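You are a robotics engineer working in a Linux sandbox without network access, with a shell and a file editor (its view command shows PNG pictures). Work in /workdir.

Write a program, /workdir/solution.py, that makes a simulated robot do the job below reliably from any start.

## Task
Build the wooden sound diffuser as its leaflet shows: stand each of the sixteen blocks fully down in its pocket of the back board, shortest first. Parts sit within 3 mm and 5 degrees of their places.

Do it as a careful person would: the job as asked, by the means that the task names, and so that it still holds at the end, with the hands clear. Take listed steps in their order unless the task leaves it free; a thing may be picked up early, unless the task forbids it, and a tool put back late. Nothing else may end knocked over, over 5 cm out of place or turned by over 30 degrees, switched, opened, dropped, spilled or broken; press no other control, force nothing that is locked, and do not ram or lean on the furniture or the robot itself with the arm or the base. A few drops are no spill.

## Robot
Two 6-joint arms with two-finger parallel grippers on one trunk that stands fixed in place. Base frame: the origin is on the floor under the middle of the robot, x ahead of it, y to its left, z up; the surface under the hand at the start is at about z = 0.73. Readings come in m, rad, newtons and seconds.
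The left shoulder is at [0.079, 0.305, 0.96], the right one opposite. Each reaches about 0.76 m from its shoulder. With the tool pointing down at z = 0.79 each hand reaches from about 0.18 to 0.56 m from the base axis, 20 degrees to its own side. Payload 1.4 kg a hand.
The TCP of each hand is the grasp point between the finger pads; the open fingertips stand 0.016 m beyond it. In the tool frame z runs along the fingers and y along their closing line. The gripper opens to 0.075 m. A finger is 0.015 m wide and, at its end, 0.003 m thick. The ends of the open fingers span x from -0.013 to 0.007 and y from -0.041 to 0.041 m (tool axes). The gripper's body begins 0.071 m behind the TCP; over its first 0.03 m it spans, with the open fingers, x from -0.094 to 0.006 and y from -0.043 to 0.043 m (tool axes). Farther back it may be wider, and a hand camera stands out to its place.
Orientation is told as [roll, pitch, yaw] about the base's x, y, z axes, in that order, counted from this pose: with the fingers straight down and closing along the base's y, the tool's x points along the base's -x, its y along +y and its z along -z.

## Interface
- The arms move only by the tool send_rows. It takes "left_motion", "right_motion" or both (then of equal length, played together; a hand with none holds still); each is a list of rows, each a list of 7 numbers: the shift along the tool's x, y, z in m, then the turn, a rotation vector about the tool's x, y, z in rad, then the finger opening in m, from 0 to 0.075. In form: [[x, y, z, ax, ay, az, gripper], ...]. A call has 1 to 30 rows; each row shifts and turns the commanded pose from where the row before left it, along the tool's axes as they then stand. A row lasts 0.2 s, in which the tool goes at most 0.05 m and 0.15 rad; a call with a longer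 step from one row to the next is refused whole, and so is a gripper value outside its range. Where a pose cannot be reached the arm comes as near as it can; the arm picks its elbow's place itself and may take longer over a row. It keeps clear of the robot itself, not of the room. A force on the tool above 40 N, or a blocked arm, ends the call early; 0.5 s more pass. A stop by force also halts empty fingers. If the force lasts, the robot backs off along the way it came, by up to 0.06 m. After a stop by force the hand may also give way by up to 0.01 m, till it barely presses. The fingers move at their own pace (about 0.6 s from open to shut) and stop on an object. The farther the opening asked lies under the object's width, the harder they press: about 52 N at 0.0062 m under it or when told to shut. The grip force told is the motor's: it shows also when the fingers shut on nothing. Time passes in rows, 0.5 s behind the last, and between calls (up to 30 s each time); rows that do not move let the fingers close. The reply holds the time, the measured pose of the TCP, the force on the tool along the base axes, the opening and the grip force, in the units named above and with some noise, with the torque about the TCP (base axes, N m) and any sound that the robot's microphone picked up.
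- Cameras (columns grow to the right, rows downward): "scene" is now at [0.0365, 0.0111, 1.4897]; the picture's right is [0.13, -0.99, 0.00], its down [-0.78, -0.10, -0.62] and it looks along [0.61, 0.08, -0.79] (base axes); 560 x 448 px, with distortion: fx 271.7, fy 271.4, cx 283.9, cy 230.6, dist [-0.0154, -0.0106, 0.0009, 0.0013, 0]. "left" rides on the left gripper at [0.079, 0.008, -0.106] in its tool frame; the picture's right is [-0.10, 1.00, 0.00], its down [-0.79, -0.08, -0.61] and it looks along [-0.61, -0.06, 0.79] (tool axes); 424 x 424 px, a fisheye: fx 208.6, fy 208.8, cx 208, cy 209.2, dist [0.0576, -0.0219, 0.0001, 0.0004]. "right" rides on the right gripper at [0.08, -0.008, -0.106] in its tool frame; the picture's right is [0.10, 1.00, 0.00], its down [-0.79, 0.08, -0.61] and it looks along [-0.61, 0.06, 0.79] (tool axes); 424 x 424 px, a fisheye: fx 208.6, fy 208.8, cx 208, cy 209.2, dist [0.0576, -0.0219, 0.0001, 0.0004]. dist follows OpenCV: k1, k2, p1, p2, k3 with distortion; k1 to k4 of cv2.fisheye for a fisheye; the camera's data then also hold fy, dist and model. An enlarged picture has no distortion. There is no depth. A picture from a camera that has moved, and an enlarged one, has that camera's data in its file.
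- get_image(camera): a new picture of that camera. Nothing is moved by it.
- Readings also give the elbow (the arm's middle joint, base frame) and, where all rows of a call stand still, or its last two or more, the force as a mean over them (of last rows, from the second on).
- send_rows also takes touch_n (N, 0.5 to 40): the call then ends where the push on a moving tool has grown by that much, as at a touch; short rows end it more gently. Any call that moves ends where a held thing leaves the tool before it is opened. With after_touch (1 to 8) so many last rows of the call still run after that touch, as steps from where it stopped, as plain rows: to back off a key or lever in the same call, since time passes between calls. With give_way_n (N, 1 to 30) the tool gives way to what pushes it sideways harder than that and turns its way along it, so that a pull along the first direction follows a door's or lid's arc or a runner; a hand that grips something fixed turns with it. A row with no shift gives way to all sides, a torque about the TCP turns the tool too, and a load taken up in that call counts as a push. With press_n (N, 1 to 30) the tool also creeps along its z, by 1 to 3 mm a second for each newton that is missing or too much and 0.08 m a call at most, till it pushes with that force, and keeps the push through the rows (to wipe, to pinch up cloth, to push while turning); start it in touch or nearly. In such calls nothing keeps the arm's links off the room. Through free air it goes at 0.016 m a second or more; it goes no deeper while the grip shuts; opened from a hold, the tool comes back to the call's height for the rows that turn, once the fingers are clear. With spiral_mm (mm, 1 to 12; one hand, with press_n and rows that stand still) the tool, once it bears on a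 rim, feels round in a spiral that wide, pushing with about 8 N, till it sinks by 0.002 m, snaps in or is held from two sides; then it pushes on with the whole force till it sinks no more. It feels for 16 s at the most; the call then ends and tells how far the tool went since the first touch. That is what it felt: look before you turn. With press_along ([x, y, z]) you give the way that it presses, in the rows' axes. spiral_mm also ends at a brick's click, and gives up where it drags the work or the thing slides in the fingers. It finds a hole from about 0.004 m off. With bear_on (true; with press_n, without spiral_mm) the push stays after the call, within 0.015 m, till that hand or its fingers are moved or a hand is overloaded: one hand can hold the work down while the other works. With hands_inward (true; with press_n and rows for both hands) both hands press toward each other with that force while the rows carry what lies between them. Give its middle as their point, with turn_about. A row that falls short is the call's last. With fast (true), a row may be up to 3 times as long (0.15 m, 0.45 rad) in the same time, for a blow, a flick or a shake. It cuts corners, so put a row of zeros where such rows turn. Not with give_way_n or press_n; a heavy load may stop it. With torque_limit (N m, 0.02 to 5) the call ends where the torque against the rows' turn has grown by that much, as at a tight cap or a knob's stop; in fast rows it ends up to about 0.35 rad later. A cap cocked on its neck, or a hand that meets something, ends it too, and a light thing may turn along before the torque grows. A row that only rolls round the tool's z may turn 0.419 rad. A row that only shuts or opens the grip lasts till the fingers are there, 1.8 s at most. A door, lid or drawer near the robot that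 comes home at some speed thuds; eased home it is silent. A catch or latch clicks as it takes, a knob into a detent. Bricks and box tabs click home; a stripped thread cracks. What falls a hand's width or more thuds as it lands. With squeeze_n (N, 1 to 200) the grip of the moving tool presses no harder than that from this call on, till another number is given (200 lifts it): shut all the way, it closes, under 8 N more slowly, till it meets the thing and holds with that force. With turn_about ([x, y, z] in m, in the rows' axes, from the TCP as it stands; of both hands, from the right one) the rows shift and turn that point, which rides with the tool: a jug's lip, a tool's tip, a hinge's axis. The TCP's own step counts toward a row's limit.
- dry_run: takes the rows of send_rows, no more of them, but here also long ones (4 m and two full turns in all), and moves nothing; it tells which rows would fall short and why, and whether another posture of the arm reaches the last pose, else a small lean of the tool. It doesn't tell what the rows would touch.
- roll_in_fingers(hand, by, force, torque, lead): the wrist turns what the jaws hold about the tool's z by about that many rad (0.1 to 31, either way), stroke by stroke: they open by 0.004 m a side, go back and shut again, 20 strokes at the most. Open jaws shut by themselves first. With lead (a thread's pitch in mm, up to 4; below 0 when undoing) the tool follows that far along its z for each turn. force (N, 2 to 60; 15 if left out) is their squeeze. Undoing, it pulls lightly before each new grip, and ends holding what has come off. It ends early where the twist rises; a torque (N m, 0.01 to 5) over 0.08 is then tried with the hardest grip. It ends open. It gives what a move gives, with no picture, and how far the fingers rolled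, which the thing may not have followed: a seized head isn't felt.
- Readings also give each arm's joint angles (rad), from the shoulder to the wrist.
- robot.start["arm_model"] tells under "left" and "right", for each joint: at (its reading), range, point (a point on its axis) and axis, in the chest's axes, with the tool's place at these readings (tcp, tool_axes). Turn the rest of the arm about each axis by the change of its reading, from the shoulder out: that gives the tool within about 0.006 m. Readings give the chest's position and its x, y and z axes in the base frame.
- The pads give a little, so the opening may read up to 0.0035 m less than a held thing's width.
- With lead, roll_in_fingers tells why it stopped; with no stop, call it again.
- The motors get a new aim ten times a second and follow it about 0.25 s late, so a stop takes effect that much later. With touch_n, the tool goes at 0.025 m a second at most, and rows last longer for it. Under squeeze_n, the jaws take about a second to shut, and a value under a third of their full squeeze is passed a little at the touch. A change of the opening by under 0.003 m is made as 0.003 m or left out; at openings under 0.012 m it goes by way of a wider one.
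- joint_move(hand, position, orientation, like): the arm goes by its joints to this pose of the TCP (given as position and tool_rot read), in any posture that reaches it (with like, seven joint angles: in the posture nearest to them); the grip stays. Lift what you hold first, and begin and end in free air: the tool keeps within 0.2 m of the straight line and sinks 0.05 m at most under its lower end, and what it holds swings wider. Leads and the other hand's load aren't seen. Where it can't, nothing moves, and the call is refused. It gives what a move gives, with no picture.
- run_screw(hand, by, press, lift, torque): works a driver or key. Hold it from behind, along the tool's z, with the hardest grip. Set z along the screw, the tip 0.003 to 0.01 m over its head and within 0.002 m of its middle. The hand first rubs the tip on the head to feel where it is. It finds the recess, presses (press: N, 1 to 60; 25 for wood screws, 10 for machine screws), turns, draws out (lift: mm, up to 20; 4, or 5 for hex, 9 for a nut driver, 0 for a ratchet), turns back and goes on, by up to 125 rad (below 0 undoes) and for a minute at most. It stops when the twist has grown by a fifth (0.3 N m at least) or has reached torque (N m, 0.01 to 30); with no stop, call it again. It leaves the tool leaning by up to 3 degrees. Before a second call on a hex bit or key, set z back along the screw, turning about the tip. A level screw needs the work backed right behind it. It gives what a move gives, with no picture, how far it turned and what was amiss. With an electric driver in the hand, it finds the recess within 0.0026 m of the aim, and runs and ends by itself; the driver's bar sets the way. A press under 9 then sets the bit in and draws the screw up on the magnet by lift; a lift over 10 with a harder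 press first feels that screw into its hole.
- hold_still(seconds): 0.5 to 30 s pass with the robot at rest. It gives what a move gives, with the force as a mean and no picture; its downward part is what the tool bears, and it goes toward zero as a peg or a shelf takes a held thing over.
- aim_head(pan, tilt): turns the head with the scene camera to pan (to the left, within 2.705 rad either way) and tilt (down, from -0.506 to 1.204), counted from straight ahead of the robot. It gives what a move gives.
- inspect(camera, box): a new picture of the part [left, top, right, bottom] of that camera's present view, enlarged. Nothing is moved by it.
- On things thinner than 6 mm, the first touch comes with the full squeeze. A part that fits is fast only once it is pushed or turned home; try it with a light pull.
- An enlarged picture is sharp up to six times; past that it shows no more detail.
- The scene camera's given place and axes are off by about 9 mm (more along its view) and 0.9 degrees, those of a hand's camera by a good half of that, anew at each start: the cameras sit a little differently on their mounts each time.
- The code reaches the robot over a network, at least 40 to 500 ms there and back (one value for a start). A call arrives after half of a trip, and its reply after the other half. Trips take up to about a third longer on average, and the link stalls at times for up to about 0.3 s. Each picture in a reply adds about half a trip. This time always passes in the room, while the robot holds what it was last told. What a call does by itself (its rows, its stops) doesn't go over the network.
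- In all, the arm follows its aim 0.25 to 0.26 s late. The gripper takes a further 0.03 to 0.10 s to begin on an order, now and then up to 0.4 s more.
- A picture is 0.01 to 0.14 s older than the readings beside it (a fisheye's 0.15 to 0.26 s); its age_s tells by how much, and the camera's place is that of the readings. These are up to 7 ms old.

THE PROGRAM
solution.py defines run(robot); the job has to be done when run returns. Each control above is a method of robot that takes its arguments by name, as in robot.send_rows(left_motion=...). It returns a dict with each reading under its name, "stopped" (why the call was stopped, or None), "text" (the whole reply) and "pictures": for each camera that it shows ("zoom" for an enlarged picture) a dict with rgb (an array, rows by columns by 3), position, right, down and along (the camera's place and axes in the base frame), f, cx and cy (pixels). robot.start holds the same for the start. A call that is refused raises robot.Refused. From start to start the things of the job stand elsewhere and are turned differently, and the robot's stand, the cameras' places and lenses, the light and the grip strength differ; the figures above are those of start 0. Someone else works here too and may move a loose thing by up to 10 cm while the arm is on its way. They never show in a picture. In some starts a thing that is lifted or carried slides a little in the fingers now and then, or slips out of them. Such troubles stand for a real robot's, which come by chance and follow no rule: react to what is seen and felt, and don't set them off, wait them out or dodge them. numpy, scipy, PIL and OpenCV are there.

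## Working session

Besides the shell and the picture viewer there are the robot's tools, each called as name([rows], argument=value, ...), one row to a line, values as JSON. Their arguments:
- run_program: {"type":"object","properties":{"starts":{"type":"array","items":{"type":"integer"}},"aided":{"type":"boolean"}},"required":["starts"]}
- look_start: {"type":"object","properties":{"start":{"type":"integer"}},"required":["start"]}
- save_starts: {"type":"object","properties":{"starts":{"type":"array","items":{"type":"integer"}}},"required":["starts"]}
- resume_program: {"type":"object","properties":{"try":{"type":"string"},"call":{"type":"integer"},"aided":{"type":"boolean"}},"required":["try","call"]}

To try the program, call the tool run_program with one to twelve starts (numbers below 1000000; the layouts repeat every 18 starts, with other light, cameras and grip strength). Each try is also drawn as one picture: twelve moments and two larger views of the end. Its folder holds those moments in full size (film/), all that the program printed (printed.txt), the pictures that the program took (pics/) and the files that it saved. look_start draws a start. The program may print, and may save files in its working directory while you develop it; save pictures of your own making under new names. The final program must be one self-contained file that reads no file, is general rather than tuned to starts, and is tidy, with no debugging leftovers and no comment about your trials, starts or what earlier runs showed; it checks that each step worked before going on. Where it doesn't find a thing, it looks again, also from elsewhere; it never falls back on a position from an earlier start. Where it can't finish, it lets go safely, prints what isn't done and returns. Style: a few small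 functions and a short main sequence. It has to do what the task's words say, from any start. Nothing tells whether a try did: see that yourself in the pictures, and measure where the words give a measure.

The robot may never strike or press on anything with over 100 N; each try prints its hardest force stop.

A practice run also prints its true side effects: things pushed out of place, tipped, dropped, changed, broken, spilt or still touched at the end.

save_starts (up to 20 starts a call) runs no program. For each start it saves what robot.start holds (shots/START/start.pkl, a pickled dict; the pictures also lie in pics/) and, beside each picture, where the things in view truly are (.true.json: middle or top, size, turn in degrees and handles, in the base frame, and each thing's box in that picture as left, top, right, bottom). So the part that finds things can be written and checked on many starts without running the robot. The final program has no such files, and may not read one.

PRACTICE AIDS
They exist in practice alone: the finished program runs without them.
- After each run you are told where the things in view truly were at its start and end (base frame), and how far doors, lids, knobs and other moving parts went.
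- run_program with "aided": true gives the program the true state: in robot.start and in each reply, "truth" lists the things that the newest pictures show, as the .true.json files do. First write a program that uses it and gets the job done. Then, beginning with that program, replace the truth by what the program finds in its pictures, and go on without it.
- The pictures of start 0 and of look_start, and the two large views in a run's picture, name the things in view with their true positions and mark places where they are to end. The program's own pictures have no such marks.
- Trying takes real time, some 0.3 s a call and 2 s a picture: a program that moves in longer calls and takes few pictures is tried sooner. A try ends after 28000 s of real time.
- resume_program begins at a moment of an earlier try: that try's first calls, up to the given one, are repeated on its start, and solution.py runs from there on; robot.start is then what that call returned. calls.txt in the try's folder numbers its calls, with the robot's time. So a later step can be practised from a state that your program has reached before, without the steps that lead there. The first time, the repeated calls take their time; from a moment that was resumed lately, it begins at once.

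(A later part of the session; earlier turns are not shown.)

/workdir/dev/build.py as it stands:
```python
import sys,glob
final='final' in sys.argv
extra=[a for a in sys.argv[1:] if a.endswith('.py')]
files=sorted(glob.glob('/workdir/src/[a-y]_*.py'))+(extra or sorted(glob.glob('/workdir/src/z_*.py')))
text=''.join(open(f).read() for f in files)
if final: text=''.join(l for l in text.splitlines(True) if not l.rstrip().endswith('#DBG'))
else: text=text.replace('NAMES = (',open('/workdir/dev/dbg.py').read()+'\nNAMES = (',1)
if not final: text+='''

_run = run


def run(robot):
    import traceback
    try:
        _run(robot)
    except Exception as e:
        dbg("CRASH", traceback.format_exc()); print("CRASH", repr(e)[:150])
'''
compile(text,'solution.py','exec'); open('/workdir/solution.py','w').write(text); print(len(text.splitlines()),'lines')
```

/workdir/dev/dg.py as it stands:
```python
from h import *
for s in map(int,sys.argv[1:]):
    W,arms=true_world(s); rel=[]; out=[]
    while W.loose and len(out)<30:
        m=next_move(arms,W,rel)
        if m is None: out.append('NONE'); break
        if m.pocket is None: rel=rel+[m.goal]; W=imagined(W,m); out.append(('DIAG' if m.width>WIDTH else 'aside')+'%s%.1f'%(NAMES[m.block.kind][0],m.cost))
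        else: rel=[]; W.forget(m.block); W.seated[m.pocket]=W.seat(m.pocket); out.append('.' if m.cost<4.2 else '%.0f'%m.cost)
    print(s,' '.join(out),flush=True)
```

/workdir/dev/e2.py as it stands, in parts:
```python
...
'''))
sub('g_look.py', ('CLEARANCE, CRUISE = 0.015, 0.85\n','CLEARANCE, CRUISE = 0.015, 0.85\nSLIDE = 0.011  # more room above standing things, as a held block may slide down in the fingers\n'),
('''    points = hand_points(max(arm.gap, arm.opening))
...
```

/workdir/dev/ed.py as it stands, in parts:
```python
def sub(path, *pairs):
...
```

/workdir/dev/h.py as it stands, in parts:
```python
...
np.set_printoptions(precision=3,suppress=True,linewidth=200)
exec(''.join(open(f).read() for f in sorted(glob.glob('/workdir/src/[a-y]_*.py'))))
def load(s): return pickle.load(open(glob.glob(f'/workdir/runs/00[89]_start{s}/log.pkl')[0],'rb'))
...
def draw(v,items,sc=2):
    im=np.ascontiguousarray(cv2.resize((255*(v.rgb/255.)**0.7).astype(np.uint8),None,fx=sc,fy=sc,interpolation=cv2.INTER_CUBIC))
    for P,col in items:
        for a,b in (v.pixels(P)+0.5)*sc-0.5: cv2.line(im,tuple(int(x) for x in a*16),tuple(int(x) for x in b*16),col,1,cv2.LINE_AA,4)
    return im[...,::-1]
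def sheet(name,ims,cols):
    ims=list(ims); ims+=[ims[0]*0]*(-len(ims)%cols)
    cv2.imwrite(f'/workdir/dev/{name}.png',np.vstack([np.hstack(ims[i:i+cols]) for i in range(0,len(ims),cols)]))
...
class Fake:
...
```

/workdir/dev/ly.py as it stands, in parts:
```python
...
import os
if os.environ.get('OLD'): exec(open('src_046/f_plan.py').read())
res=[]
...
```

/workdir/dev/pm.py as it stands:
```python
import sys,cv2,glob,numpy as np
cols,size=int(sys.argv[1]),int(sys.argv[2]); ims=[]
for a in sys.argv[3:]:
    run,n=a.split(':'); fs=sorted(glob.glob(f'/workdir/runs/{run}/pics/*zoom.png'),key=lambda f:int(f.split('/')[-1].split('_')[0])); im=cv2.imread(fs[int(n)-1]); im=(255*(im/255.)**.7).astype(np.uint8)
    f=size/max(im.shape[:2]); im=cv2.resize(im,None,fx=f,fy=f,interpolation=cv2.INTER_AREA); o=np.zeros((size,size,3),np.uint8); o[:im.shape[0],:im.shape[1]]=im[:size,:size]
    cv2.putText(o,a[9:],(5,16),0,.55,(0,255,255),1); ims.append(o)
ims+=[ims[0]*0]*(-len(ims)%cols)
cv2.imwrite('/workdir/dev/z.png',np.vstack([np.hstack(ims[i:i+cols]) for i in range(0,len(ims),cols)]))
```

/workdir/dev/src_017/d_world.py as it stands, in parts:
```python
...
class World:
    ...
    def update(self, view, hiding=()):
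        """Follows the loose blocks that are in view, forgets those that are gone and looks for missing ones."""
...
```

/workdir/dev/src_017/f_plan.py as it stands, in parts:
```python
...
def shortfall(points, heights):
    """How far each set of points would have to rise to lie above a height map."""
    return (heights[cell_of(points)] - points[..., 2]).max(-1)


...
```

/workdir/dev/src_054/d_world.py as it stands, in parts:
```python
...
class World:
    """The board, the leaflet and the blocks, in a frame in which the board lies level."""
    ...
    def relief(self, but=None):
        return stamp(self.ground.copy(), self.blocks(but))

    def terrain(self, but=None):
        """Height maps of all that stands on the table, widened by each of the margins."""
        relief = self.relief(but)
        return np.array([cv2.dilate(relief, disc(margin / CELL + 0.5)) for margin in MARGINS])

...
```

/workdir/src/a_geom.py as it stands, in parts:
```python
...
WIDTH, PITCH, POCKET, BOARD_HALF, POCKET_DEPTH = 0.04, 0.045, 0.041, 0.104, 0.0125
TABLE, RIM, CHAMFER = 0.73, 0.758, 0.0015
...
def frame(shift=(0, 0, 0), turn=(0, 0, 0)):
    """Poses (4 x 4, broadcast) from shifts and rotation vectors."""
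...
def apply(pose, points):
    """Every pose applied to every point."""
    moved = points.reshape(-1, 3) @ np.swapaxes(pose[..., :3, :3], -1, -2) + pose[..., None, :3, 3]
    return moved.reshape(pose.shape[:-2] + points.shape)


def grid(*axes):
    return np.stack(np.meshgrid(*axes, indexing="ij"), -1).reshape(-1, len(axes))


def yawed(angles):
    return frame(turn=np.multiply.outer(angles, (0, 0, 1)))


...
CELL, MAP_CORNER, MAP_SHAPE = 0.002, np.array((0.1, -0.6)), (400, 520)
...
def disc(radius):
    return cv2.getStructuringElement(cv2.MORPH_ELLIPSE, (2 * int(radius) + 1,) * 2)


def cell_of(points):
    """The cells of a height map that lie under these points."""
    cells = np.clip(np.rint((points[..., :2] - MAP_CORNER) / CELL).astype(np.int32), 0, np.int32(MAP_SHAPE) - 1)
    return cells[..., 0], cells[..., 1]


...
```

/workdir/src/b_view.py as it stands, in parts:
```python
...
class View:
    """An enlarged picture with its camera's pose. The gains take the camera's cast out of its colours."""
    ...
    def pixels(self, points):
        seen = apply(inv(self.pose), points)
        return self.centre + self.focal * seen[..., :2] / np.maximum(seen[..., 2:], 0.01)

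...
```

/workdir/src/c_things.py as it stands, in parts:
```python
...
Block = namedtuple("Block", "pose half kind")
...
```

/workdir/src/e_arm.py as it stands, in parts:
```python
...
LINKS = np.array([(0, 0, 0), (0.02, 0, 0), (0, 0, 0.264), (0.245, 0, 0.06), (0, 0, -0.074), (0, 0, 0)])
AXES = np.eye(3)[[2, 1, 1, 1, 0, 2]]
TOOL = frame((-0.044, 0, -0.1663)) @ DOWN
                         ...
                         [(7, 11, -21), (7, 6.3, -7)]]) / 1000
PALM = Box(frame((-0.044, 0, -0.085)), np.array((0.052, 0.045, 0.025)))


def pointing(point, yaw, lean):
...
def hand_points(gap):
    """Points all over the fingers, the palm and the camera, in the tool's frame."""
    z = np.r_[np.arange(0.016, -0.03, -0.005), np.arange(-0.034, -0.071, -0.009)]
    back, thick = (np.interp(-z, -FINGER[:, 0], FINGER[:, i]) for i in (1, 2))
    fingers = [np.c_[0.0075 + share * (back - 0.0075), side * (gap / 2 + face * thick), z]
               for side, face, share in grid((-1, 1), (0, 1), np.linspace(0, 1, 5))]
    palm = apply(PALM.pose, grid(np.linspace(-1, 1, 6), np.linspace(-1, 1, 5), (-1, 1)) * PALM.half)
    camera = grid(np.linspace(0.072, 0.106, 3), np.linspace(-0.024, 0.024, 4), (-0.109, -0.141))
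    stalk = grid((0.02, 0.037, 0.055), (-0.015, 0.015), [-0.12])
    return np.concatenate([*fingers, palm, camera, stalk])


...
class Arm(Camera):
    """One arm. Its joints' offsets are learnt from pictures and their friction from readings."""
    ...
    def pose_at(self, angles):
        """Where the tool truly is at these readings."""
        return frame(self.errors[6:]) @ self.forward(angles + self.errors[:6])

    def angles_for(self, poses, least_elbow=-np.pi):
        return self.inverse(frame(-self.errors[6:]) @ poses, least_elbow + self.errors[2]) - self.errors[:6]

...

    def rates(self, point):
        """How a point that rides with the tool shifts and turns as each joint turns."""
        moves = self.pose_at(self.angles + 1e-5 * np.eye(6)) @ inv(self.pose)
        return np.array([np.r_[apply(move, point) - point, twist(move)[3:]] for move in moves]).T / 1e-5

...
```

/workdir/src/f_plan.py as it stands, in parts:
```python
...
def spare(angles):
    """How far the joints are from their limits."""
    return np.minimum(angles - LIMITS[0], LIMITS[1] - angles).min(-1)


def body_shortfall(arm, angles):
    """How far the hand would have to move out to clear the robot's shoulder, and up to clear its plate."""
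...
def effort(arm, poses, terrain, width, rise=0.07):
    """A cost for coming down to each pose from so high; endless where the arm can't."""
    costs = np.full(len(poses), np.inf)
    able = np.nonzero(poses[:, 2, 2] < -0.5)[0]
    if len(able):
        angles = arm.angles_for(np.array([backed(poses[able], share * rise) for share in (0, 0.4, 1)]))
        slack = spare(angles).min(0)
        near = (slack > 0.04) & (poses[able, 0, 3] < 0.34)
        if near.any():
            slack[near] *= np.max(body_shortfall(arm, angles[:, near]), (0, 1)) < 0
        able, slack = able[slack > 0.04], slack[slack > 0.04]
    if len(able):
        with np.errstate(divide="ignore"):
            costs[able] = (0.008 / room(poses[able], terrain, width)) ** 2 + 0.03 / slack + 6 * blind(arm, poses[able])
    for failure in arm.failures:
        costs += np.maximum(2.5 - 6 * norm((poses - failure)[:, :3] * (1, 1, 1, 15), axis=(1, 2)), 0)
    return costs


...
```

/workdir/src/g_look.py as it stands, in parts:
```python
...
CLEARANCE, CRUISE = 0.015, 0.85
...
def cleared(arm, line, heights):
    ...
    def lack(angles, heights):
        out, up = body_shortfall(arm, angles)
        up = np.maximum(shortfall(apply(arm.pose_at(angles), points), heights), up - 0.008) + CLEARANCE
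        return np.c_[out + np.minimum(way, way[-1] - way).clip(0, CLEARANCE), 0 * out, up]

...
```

```bash
cd /workdir; for r in 687 691; do echo == $r; dev/lg 056_start$r | grep -n -E "MOVE|MISHAP|set down|MISS|SHORT" | cut -c1-170 | head -60 | grep -B3 -A1 -E "MISHAP|set down \[[^]]* [0-9]{1,2}\.[0-9] [^]]*\]$" | head -50; done; n=$(dev/lg 056_start691 | grep -n "forearm" | head -1 | cut -d: -f1); dev/lg 056_start691 | sed -n "$((n-14)),$((n+12))p" | cut -c1-170; grep -l "was blocked" runs/*/printed.txt | wc -l; grep -h "was blocked" runs/*/printed.txt | sed 's/.*blocked/blocked/; s/; the comm.*//' | sort | uniq -c
```

```text
== 687
63:137 p32 MISS [-0.03 0.05 0. -0.04 0.03 -0.]
64:141 p32 SHORT left hand out of reach, approached as far as the arm can: row 11 (row 11: the arm would meet the robot's body; short by 0.004 m and 0.0 rad)
65:141 p32 MISS [-0.04 0.08 0.02 -0.05 0.03 -0.]
66:141 p32 set down [4.1 26.3 -20.1 -0.8 2.1 3.3]
67:143 p32 MISS [-0.04 0.04 0.04 -0.07 0.01 -0.]
72:162 p34 set down [0.3 -6.3 0.7 -1.5 -0.2 0.1]
79:177 p38 MOVE teal left None 2.2 [0.35 -0.22 0.76] lean -40 [0.34 -0.19]
90:212 p43 SHORT left hand out of reach, approached as far as the arm can: row 9 (row 9: the arm would meet the robot's body; short by 0.008 m and 0.0 rad)
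91:214 p43 SHORT left hand out of reach, approached as far as the arm can: row 4 (row 4: the arm would meet the robot's body; short by 0.004 m and 0.0 rad)
92:214 p43 MISS [0. 0.09 -0.04 -0.05 0. -0.]
93:214 p43 set down [0.7 24.8 2.1 -0.2 -0.2 0.5]
94:216 p43 MISS [-0. 0.07 0.04 -0.11 0. 0.]
--
234:586 p100 MOVE orange left 12 2.4 [0.54 0.27 0.75] lean 15 [0.4 0.07]
258:648 p110 MOVE dark right None 2.5 [0.56 -0.17 0.77] lean 20 [0.41 -0.16]
269:679 p115 MISS [0. 0.02 0.02 -0.04 0. -0.]
270:679 p115 set down [-0.9 -0.1 -0.5 0.2 0.2 -0.]
275:692 p117 MOVE orange right 1 1.6 [0.62 -0.17 0.75] lean 40 [0.54 0.03]
291:738 p123 MISHAP the block turns between the fingers
295:753 p125 set down [8.3 -1.2 2. -0.3 -2.3 0.5]
--
324:830 p137 MOVE teal left None 4.4 [0.63 0.1 0.76] lean 40 [0.4 0.22]
326:836 p137 MISS [0.01 0.03 -0.05 0.02 -0. -0.]
336:863 p142 MISS [-0. 0.04 0.02 -0.06 0. -0.01]
337:863 p142 set down [1. 1. 2.4 -0.6 -0.1 0.7]
342:876 p144 MOVE orange left 1 2.6 [0.63 0.04 0.75] lean 40 [0.54 0.03]
== 691
7:23 p8 MISS [0. -0.01 0.05 -0. 0. -0.]
51:74 p27 MOVE pale left None 3.2 [0.44 0.22 0.74] lean -40 [0.44 0.19]
62:105 p32 MISS [-0. 0.02 0.01 -0.02 0.04 -0.01]
63:105 p32 set down [-4.1 -5.5 -2.2 -0.7 2.5 -0.4]
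68:118 p34 MOVE pale left None 8.9 [0.45 0.19 0.75] lean 20 [0.44 0.21]
79:136 p39 set down [0.6 -2.3 -0.6 -0.1 0.2 -0.3]
84:147 p41 MOVE pale left None 8.7 [0.44 0.21 0.75] lean 15 [0.44 0.19]
95:168 p46 set down [-0.8 -0.3 0.5 -0.2 -0. -0.1]
100:179 p48 MOVE orange left None 2.5 [0.52 0.21 0.75] lean -40 [0.53 0.19]
112:212 p53 set down [-2.5 0.1 -2.4 1. -0. -0.2]
117:224 p55 MOVE orange left None 24.7 [0.54 0.18 0.75] lean 20 DIAG [0.53 0.21]
125:232 p58 MOVE teal right None 3.2 [0.3 -0.23 0.76] lean 50 [0.32 -0.29]
136:264 p63 set down [-1.7 0.1 -3.7 2.1 0.6 -0.1]
141:276 p65 MOVE teal right None 8.8 [0.32 -0.29 0.75] lean 15 DIAG [0.37 -0.3]
152:298 p70 MISS [-0. 0.03 0.01 -0.04 -0. 0.]
153:298 p70 set down [-0.7 -0.6 0.2 -0.1 -0. -0.1]
158:310 p72 MOVE teal right None 8.8 [0.37 -0.3 0.75] lean 15 DIAG [0.39 -0.29]
169:335 p77 set down [0.6 -0.3 0.7 -0. 0.1 0.1]
174:346 p79 MOVE pale right 14 1.0 [0.58 -0.24 0.74] lean 20 [0.35 -0.07]
198:389 p89 MOVE pale left 4 1.4 [0.36 0.23 0.74] lean 35 [0.44 0.02]
223:433 p99 MOVE teal right None 4.2 [0.48 -0.24 0.76] lean 10 [0.33 -0.21]
234:458 p104 MISS [-0. 0.03 0.02 -0.06 -0. -0.]
235:458 p104 set down [-0.2 1. 0.6 0.5 0.2 0.2]
240:469 p106 MOVE pale left None 2.8 [0.44 0.19 0.75] lean 48 [0.43 0.22]
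251:497 p111 set down [6.6 2.7 1.7 0.9 -2. -0.5]
286:550 p128 MOVE pale left None 0.7 [0.44 0.21 0.75] lean 10 [0.37 0.23]
297:574 p133 MISS [0. 0.03 0.01 -0.04 -0. 0.]
298:574 p133 set down [0.4 0.5 0.6 0. 0.2 -0.1]
303:584 p135 MOVE pale left 9 1.7 [0.37 0.23 0.74] lean 10 [0.4 -0.02]
--
391:754 p172 MOVE orange right 1 0.9 [0.47 -0.32 0.75] lean 20 [0.49 -0.02]
415:799 p182 MOVE orange left 10 1.2 [0.44 0.11 0.75] lean 30 [0.4 -0.07]
439:854 p192 MOVE dark left None 4.7 [0.6 0.18 0.77] lean 30 [0.43 0.17]
450:879 p197 set down [0.9 -3.4 2.6 -0.7 0. -0.]
455:889 p199 MOVE orange left None 3.8 [0.54 0.18 0.75] lean 56 [0.52 0.21]
466:920 p204 set down [5. -3.9 0.2 -1.5 -1.1 -0.1]
501:966 p219 MOVE orange left 7 2.2 [0.53 0.21 0.75] lean 35 [0.44 -0.11]
565:1116 p244 MOVE teal right 5 0.8 [0.33 -0.21 0.76] lean 15 [0.44 -0.02]
589:1172 p254 MOVE teal left 15 0.9 [0.5 0.12 0.76] lean 20 [0.35 -0.11]
613:1222 p264 MOVE teal left 8 1.9 [0.59 0.1 0.76] lean 30 [0.4 0.02]
671:1371 p288 MISHAP the block does not go into its pocket
675:1386 p290 set down [-2.1 0.9 -1.2 0.2 -0. 0.4]
680:1398 p292 MOVE teal left 8 1.7 [0.55 0.2 0.77] lean 20 [0.4 0.02]
704:1446 p302 MOVE teal right None 4.5 [0.39 -0.29 0.75] lean -55 [0.27 -0.34]
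713:1468 p305 MISS [0.04 0.06 0.01 -0.03 -0.02 0.]
716:1470 p307 MISS [0.04 0.08 0. -0.04 -0.02 0.]
718:1474 p307 MISHAP stopped in row 12 (right hand): the arm was blocked (forearm on something outside); the commanded pose is now the measured one
722:1491 p309 MISS [0. 0. 0. 0. -0.06 0.]
723:1491 p309 set down [3.7 -4.1 0.1 3.5 0.6 0.5]
728:1504 p311 MOVE teal right 2 1.1 [0.3 -0.24 0.77] lean 15 [0.49 -0.07]
1446 p302 MOVE teal right None 4.5 [0.39 -0.29 0.75] lean -55 [0.27 -0.34]
1446 p302 travel right choice 0 of 1 z [1000.79 941.1 888.18 870.97 867.41]
1450 p303 look right score 0.84 fix [1.6 0.6 -3.5 0.3 -0.2 -0.3]
1453 p304 look right score 0.87 fix [-1.3 -1.1 1.1 -0.4 -0. -0.2]
1453 p304 trim 0 [0.03 0.45 -1.6]
1455 p304 margin 0.006 at grasp [3.3 1.8 0.5 0. 0.3 0.1]
1457 p304 gap 39.4
1459 p305 held kept 0.91 [-0.9 1.1 -0.] slid 0.95 [-0.8 0.1 0.8] pieces 22
1459 p305 travel right choice 0 of 7 z [807.94 797.56 810.97 813.08 808.72]
1468 p305 MISS [0.04 0.06 0.01 -0.03 -0.02 0.]
1468 p306 look right score 0.00 fix [0. 0. 0. -0. -0. 0.]
1468 p307 held kept 1.00 [0.3 -0.4 0.1] slid 1.00 [0.4 -0.8 0.4] pieces 22
1470 p307 MISS [0.04 0.08 0. -0.04 -0.02 0.]
1474 p307 RESET [0.6 -0.1 0.1 -0.1 0. 0.1]
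1474 p307 MISHAP stopped in row 12 (right hand): the arm was blocked (forearm on something outside); the commanded pose is now the measured one
1474 p307 travel right choice 2 of 7 z [818.04 813.74 811.04 813.12 808.27]
1487 p308 look right score 0.94 fix [2. -0.7 1.6 -0.2 0.4 -1.1]
1487 p309 held kept 1.00 [0.1 -0.1 -0.] slid 1.00 [0.2 -0.1 -0.] pieces 22
1491 p309 MISS [0. 0. 0. 0. -0.06 0.]
1491 p309 set down [3.7 -4.1 0.1 3.5 0.6 0.5]
1497 p309 travel right choice 0 of 1 z [902.5 885.2 878.73 911.3 1000.]
1504 p309 RESET [0.6 0.1 -0.2 -0. 0.2 -0.1]
1504 p311 review ['14:0.80/0.69/0.8', '4:0.77/0.31/1.2', '9:0.88/0.69/1.1', '3:0.78/0.47/0.7', '12:0.76/0.69/0.5', '1:0.82/0.44/0.8', '10:0.85/0.72/0.9', '7:0.82/0.78/0.6
1504 p311 survey 11 5 {} 
1504 p311 MOVE teal right 2 1.1 [0.3 -0.24 0.77] lean 15 [0.49 -0.07]
1504 p311 travel right choice 0 of 1 z [999.29 961.89 924.41 887.94 867.4]
1508 p312 look right score 0.96 fix [4.3 -1. 1.4 0.9 1.1 0.9]
1
      1 blocked (forearm on something outside)
```

```bash
cd /workdir/dev && dev=1; ./lg 056_start687 | sed -n 50,95p | grep -E "MOVE|SHORT" | cut -c1-150; cat > e691.py <<'E'
from h import *
import __main__
def joints(side,angles):
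    pose=frame((0.06,0.3*side,0.96)); out=[]
    for i in range(6):
        pose=pose@frame(LINKS[i],angles[i]*AXES[i]); out.append(pose[:3,3])
    return np.array(out+[(pose@TOOL)[:3,3]])
for run,tag,k in (('056_start691','m307',1),('055_start699','m191',0)):
    S=pickle.load(open(f'/workdir/runs/{run}/st_{tag}.pkl','rb')); A=S['arms'][k]; W=S['world']
    print(run,'angles',A['angles'],'aims',A['aims']); J=joints(A['side'],A['angles']+A['errors'][:6])+A['errors'][6:]; print(J[[2,3,4,6]])
    g=W['ground']
    for t in np.linspace(0,1,6):
        p=J[2]*(1-t)+J[3]*t; print('  fore',p,[round(float(cv2.dilate(g,disc(r/CELL))[cell_of(p)]),3) for r in (.02,.04,.06)])
    for p in (J[4],): print('  wrist',p,[round(float(cv2.dilate(g,disc(r/CELL))[cell_of(p)]),3) for r in (.02,.04,.06)])
    if k:
        im=cv2.applyColorMap(np.uint8(np.clip((g-TABLE)*1200,0,255)),cv2.COLORMAP_JET)
        for a,b in zip(J[:-1],J[1:]): cv2.line(im,*[tuple(map(int,((p[:2]-MAP_CORNER)/CELL)[::-1])) for p in (a,b)],(255,255,255),2)
        cv2.imwrite('z2.png',im[::-1,::-1])
E
python e691.py; python pm.py 2 420 056_start691:306 056_start691:310; python - <<'E'
import cv2,numpy as np
a=cv2.imread('/workdir/dev/z.png'); b=cv2.imread('/workdir/dev/z2.png'); b=cv2.resize(b,(546,420)); cv2.imwrite('/workdir/dev/z.png',np.hstack([a,b]))
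E
```

```text
100 p27 MOVE pale left None 6.8 [0.31 -0.11 0.74] lean -40 [0.33 -0.16]
134 p30 SHORT left hand out of reach, approached as far as the arm can: row 7 (row 7: the arm would meet the robot's body; short by 0.016 m and 0.017 
137 p32 SHORT left hand out of reach, approached as far as the arm can: row 5 (row 5: the arm would meet the robot's body; short by 0.008 m and 0.017 
141 p32 SHORT left hand out of reach, approached as far as the arm can: row 11 (row 11: the arm would meet the robot's body; short by 0.004 m and 0.0 
177 p38 MOVE teal left None 2.2 [0.35 -0.22 0.76] lean -40 [0.34 -0.19]
212 p43 SHORT left hand out of reach, approached as far as the arm can: row 9 (row 9: the arm would meet the robot's body; short by 0.008 m and 0.0 ra
214 p43 SHORT left hand out of reach, approached as far as the arm can: row 4 (row 4: the arm would meet the robot's body; short by 0.004 m and 0.0 ra
056_start691 angles [ 0.484  0.674  0.674 -0.774 -0.786  0.783] aims [ 0.488  0.672  0.672 -0.776 -0.785  0.784]
[[ 0.22  -0.21   1.169]
 [ 0.321 -0.158  0.944]
 [ 0.286 -0.177  0.882]
 [ 0.28  -0.336  0.818]]
  fore [ 0.22  -0.21   1.169] [0.73, 0.73, 0.73]
  fore [ 0.24  -0.2    1.124] [0.73, 0.73, 0.73]
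  fore [ 0.261 -0.189  1.079] [0.73, 0.74, 0.746]
  fore [ 0.281 -0.179  1.034] [0.74, 0.746, 0.757]
  fore [ 0.301 -0.169  0.989] [0.74, 0.757, 0.757]
  fore [ 0.321 -0.158  0.944] [0.757, 0.757, 0.757]
  wrist [ 0.286 -0.177  0.882] [0.74, 0.746, 0.757]
055_start699 angles [-1.332  1.089 -0.369 -0.969  0.735 -1.597] aims [-1.334  1.087 -0.369 -0.974  0.733 -1.594]
[[ 0.126  0.064  1.086]
 [ 0.177 -0.152  0.967]
 [ 0.18  -0.167  0.894]
 [ 0.328 -0.152  0.807]]
  fore [0.126 0.064 1.086] [0.73, 0.73, 0.73]
  fore [0.136 0.021 1.062] [0.73, 0.73, 0.73]
  fore [ 0.146 -0.022  1.038] [0.73, 0.73, 0.746]
  fore [ 0.156 -0.066  1.015] [0.73, 0.74, 0.757]
  fore [ 0.167 -0.109  0.991] [0.73, 0.746, 0.757]
  fore [ 0.177 -0.152  0.967] [0.73, 0.73, 0.74]
  wrist [ 0.18  -0.167  0.894] [0.73, 0.73, 0.73]
```

View /workdir/dev/z.png

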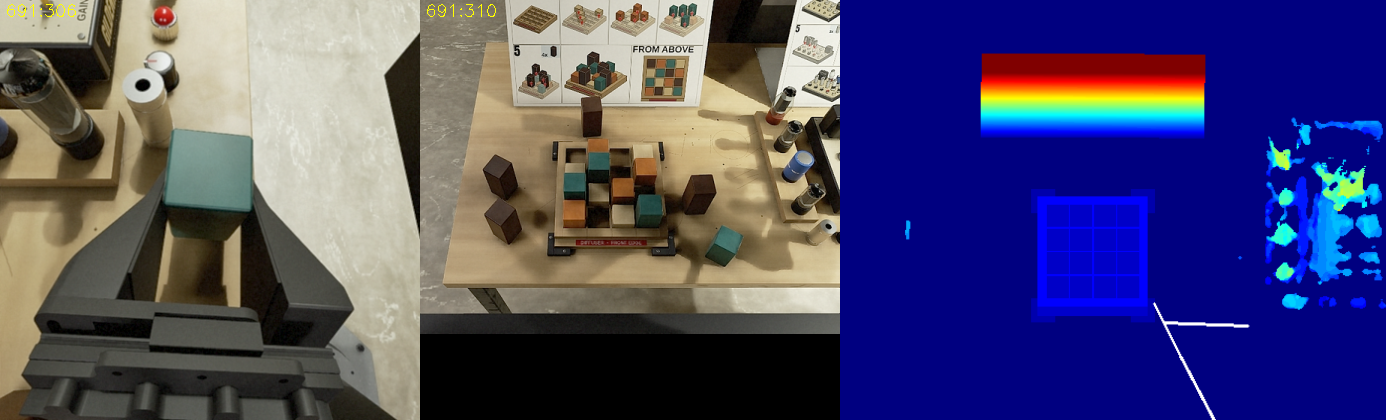

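```bash
cd /workdir/dev && cat > wr.py <<'E'
from h import *
ims=[]
for s in (0,3,8,13,5,10):
    F=Fake(s); p=F.start['pictures']['scene']; v=View(p)
    for n in ('left','right'):
        A=Arm(F,n); pose=frame(A.root); fr=[]
        for i in range(6): pose=pose@frame(LINKS[i],A.angles[i]*AXES[i]); fr.append(pose)
        L=fr[3]@frame(LINKS[4]); c=v.pixels(L[:3,3]); sc=3
        seg=lambda P,a,b:apply(P,np.array([[a,b]],float))
        im=draw(v,[(seg(L,(0,0,0),(.05,0,0)),(255,0,0)),(seg(L,(.05,0,0),(.1,0,0)),(255,255,0)),(seg(L,(0,0,0),(-.05,0,0)),(0,255,0)),(seg(L,(0,0,0),(0,0,.074)),(0,255,255)),(seg(fr[5],(0,0,0),(0,0,-.1)),(255,0,255))],sc)
        im=np.pad(im,((200,200),(200,200),(0,0))); x,y=(c*sc+200).astype(int); ims.append(im[y-190:y+190,x-190:x+190])
sheet('z',[i for i in ims if i.shape[:2]==(380,380)][:8],4)
E
python wr.py
```

```text
(no output)
```

View /workdir/dev/z.png

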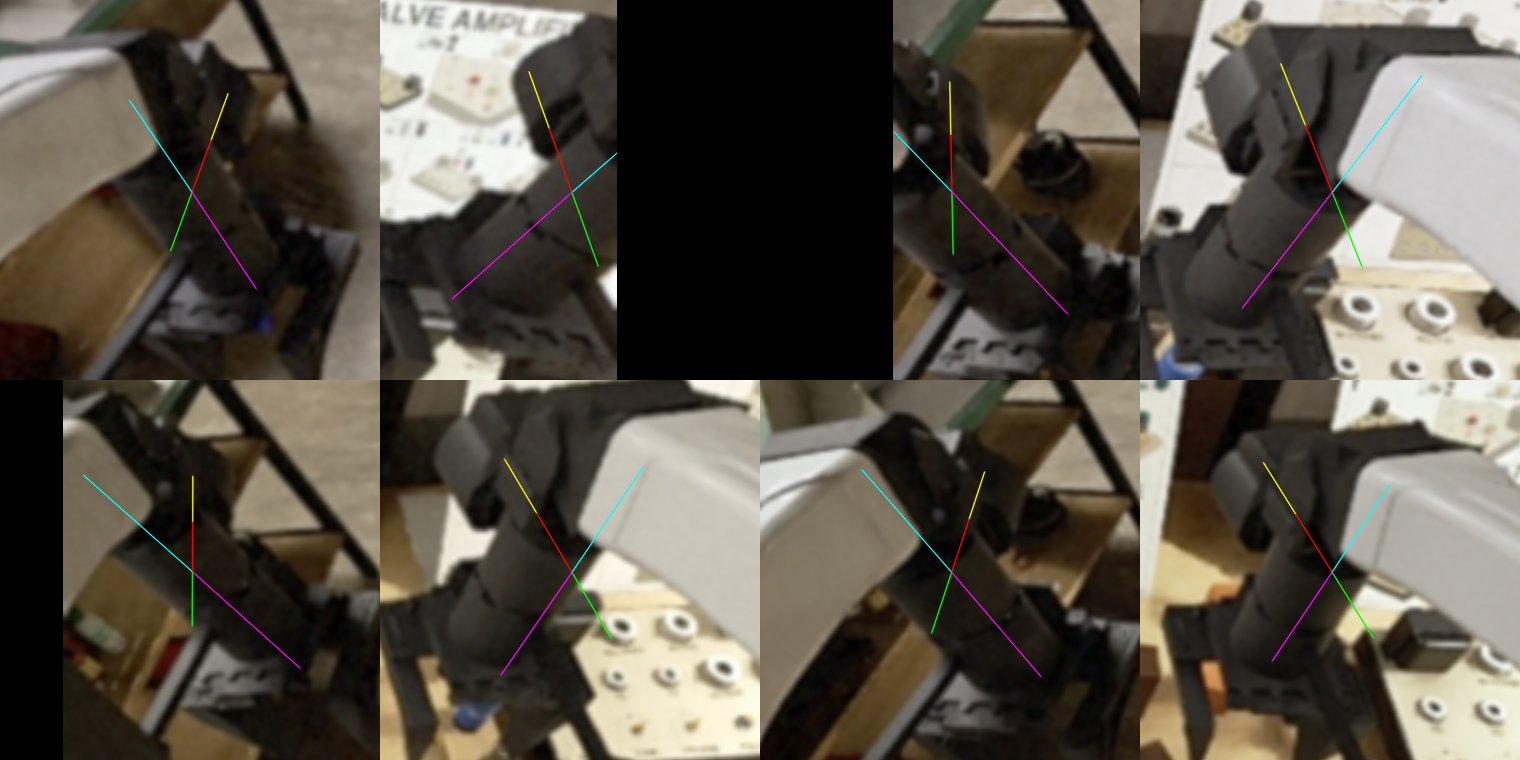

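```bash
cd /workdir/dev && cp -r ../src src_056 && python - <<'E'
from ed import sub
sub('e_arm.py',
('''np.array((0.052, 0.045, 0.025)))
''','''np.array((0.052, 0.045, 0.025)))
MOTOR = grid((0.03, 0.065, 0.1), (-0.025, 0, 0.025), [-0.032])
'''),
('"""Points all over the fingers, the palm and the camera, in the tool\'s frame."""','"""Points all over the fingers, the palm, the camera and the wrist, in the tool\'s frame."""'),
('''    return np.concatenate([*fingers, palm, camera, stalk])
''','''    wrist = grid((-0.074, -0.014), (-0.03, 0.03), (-0.15, -0.195))
    return np.concatenate([*fingers, palm, camera, stalk, wrist])
'''),
('''    def rates(self, point):''','''    def motor_points(self, angles):
        """The underside of the motor that stands out ahead of the wrist."""
        wrist, pitch = (self.pose_at(angles) @ inv(TOOL))[..., :3, 3], angles[..., 1:4].sum(-1)
        return apply(frame(wrist) @ yawed(angles[..., 0]) @ frame(turn=np.multiply.outer(pitch, (0, 1, 0))), MOTOR)

    def rates(self, point):'''))
sub('f_plan.py',
('''        slack = spare(angles).min(0)
        near''','''        slack = spare(angles).min(0) * (shortfall(arm.motor_points(angles[0]), terrain[-1]) < -0.01)
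        near'''))
sub('g_look.py',
('''        up = np.maximum(shortfall(apply(arm.pose_at(angles), points), heights), up - 0.008) + CLEARANCE
''','''        parts = np.concatenate([apply(arm.pose_at(angles), points), arm.motor_points(angles)], axis=1)
        up = np.maximum(shortfall(parts, heights), up - 0.008) + CLEARANCE
'''))
E
cat > e691b.py <<'E'
from h import *
for run,tag,k in (('056_start691','m307',1),('055_start699','m191',0)):
    S=pickle.load(open(f'/workdir/runs/{run}/st_{tag}.pkl','rb')); A=Arm(Fake(0),('left','right')[k]); vars(A).update(S['arms'][k])
    W=World.__new__(World); vars(W).update(S['world']); W.loose=[Block(*b) for b in W.loose]; W.seated={p:Block(*b) for p,b in W.seated.items()}
    g=A.failures[-1]; A.failures=[]
    print(run,'motor now',shortfall(A.motor_points(A.angles),W.relief()),'goal',shortfall(A.motor_points(A.angles_for(g)),W.terrain()[-1]),'body',body_shortfall(A,A.angles),body_shortfall(A,A.angles_for(g)),effort(A,g[None],W.terrain(),WIDTH))
E
python e691b.py; ./c1all dg.py | tr '\n' '|' | sed 's/ \././g'; echo; ./c1all ly.py | tr '\n' '|'; echo;  ./c1all c8.py | tr '\n' '|' | sed 's/ \././g'
```

```text
056_start691 motor now 0.014712149680120912 goal 0.055705080874781654 body (np.float64(-0.12606244234779868), np.float64(-0.7719085104606138)) (np.float64(-0.12003597566777427), np.float64(-0.7375318358016486)) [inf]
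055_start699 motor now -0.1407562681594383 goal -0.10534150903460382 body (np.float64(-0.41713532921899993), np.float64(0.015948556011889936)) (np.float64(-0.4473349541447632), np.float64(0.04794223819293508)) [inf]
0... asidet4.2.............|1... asided3.1.............|2................|3...... asided2.3. asidet4.9........ DIAGd5.4.|4...... asidet2.5. asided2.6.........|5................|6... asided2.9.... asided2.4.........|7... DIAGp8.6.............|8... DIAGp6.4........ asided2.8.....|9. asided1.9.. asided3.2.............|10................|11... asided3.7.............|12................|13.. asidet2.2. asidet4.0... asidet6.7 asidet3.0. asided8.4 DIAGo6.2.........|14....... asided2.0.... DIAGt6.2.....|15................|16... asidet2.9.............|17... DIAGp5.6.............|
0 t t ot ot . t u u|1 lt ot olu t t . u t|2 t u t t u u . u|3 t t ou olu . u . u|4 lt t olou ot t t t u|5 u ot lt t u t u .|6 olt ou t ot u lu . u|7 lt lu t t ol u . .|8 ot ot u t lu ot u u|bad 0 of 72 moves 2.26 max s 5|9 olot oot lu olu ou t u u|10 lt t t t lu ou u u|11 olt t t olt . ot t u|12 lt lt t t lu u u .|13 ot t t olu lt u . t|14 t t t t ou t t l|15 oto olllu t t u u t .|16 ot ou u t t olu u u|17 ot olu oot lu olu u u u|bad 0 of 72 moves 2.54 max s 7|
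0................. 4s|1................. 4s|2................ 3s|3 call-40:22 calr-40:25................... 7s|4.................. 7s|5................ 3s|6.................. 6s|7................. 4s|8.................. 5s|9 call-40:50.................. 12s|10................ 3s|11................. 4s|12................ 3s|13...................... 16s|14.................. 5s|15................ 4s|16 call-40:50................. 4s|17................. 7s|
```

```bash
cd /workdir/dev && mkdir -p old && sed "s#/workdir/src/#/workdir/dev/src_056/#" h.py > old/h.py && cp c8.py old/ && (cd old && python c8.py 3 9 16 | sed 's/ \././g'); cd /workdir && python dev/build.py final && python dev/lint.py; grep -c "DBG\|dbg" solution.py; diff dev/final_054.py solution.py | grep '^>' | cut -c1-150
```

```text
3 call-40:22 calr-40:25................... 8s
9 call-40:50.................. 11s
16 call-40:50................. 3s
1670 lines
undefined set()
unused {None, '_', 'run'}
attrs stored only set()
long []
0
> def in_sight(eye, points, boxes):
>     """Which points lie behind none of the boxes."""
>     free = np.ones(points.shape[:-1], bool)
>     for box in boxes:
>         back = inv(box.pose)
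>         start = apply(back, eye)
>         ray = apply(back, points) - start + 1e-9
>         one, other = (-box.half - start) / ray, (box.half - start) / ray
>         enters, leaves = np.minimum(one, other).max(-1), np.maximum(one, other).min(-1)
>         free &= (enters > leaves) | (enters > 1) | (leaves < 0)
>     return free
> 
> 
>         framed = ((pixels > 3) & (pixels < np.array(self.rgb.shape[1::-1]) - 4)).all(-1)
>         return framed & in_sight(self.pose[:3, 3], points, boxes)
>     plain = sighting.score > LIKELY and sighting.shown > 0.55 or sighting.score > SURE and sighting.shown > 0.4
>     return plain and not any(inside(body, box).any() for box in boxes)
> MOTOR = grid((0.03, 0.065, 0.1), (-0.025, 0, 0.025), [-0.032])
>     """Points all over the fingers, the palm, the camera and the wrist, in the tool's frame."""
>     wrist = grid((-0.074, -0.014), (-0.03, 0.03), (-0.15, -0.195))
>     return np.concatenate([*fingers, palm, camera, stalk, wrist])
>     def motor_points(self, angles):
>         """The underside of the motor that stands out ahead of the wrist."""
>         wrist, pitch = (self.pose_at(angles) @ inv(TOOL))[..., :3, 3], angles[..., 1:4].sum(-1)
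>         return apply(frame(wrist) @ yawed(angles[..., 0]) @ frame(turn=np.multiply.outer(pitch, (0, 1, 0))), MOTOR)
> 
>         across = 2 * abs(self.held.pose[1, :3]) @ self.held.half if self.held else 0
>         return bool(self.held) and min(across, WIDTH) - 0.003 < self.gap < across + 0.002
>     turns = yawed(np.pi / 4) @ SAME_STANCE if width == DIAGONAL else TURNS
>     extra = {WIDTH: 0, DIAGONAL: 2}.get(width, 8)  # held by its ends, a block can only be turned where it lies
>         depths = (0.014, 0.024) if abs(2 * half[1] - width) < 0.002 and width < 0.075 else ()
>             costs.append(3 * (lean - 0.2) ** 2 + 0.004 / depth + 0.5 * (shift != 0) + extra)
>         slack = spare(angles).min(0) * (shortfall(arm.motor_points(angles[0]), terrain[-1]) < -0.01)
>     for move in relays(arms, world, block, LYING[::3]) or relays(arms, world, block, LYING[::3], HEIGHTS[block.kind]):
>     for width in (WIDTH, DIAGONAL, HEIGHTS[block.kind]):
> def next_move(arms, world, asides):
>     if not options or len(asides) < 5 and min(map(cost_of, options)) > COMFORT:
>         for move in detours(arms, world, due):
>             repeats = sum(norm((goal - move.goal)[:3, 3]) < 0.02 for goal in asides)
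>             options.append(move._replace(cost=move.cost + 3 * repeats))
>         parts = np.concatenate([apply(arm.pose_at(angles), points), arm.motor_points(angles)], axis=1)
>         up = np.maximum(shortfall(parts, heights), up - 0.008) + CLEARANCE
> SWINGS, SURROUNDINGS = np.radians(np.arange(-75, 76, 15)), grid((-0.018, 0, 0.018), (-0.018, 0, 0.018), (0, 0.015))
> def outlook(arm, world, spot, yaw):
>     """A tool pose above a spot that looks past the robot's plate, swung round the spot where blocks would hide it."""
>     lean = np.interp(spot[0], (0.45, 0.62), (10, 45)) if spot[0] > 0.24 else -25
>     aim = pointing((max(spot[0], 0.21) + 0.045, spot[1], RIM), yaw * arm.side, lean)
>     poses = frame(spot) @ yawed(SWINGS) @ frame(-spot) @ aim @ frame((0, 0, -0.14))
>     able = (spare(arm.angles_for(poses)) > 0.04) | (SWINGS == 0)
>     boxes = [box for box in world.boxes() if not inside(spot, box)]
>     shares = [in_sight(eye, spot + SURROUNDINGS, boxes).mean() for eye in (poses @ arm.mount)[:, :3, 3]]
>     return poses[np.argmax(np.minimum(shares, 0.9) - 0.2 * abs(SWINGS) + able)]
> 
> 
>     """Brings the nearer hand above a spot. Gives that arm and its picture."""
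>     travel(arm, world, outlook(arm, world, spot, yaw))
>             arm, close = look_down(arms, world, apply(block.pose, block.half * (0, 0, 0.9)))
>     asides, idle = [], 0  # where blocks were set down since the last one went in; rounds without a move
>             move = next_move(arms, world, asides)
>                 asides = [*asides, move.goal] if move.pocket is None else []
```

```bash
cd /workdir && cp solution.py dev/final_057.py && rm -rf dev/src_057 && cp -r src dev/src_057
```

```text
(no output)
```

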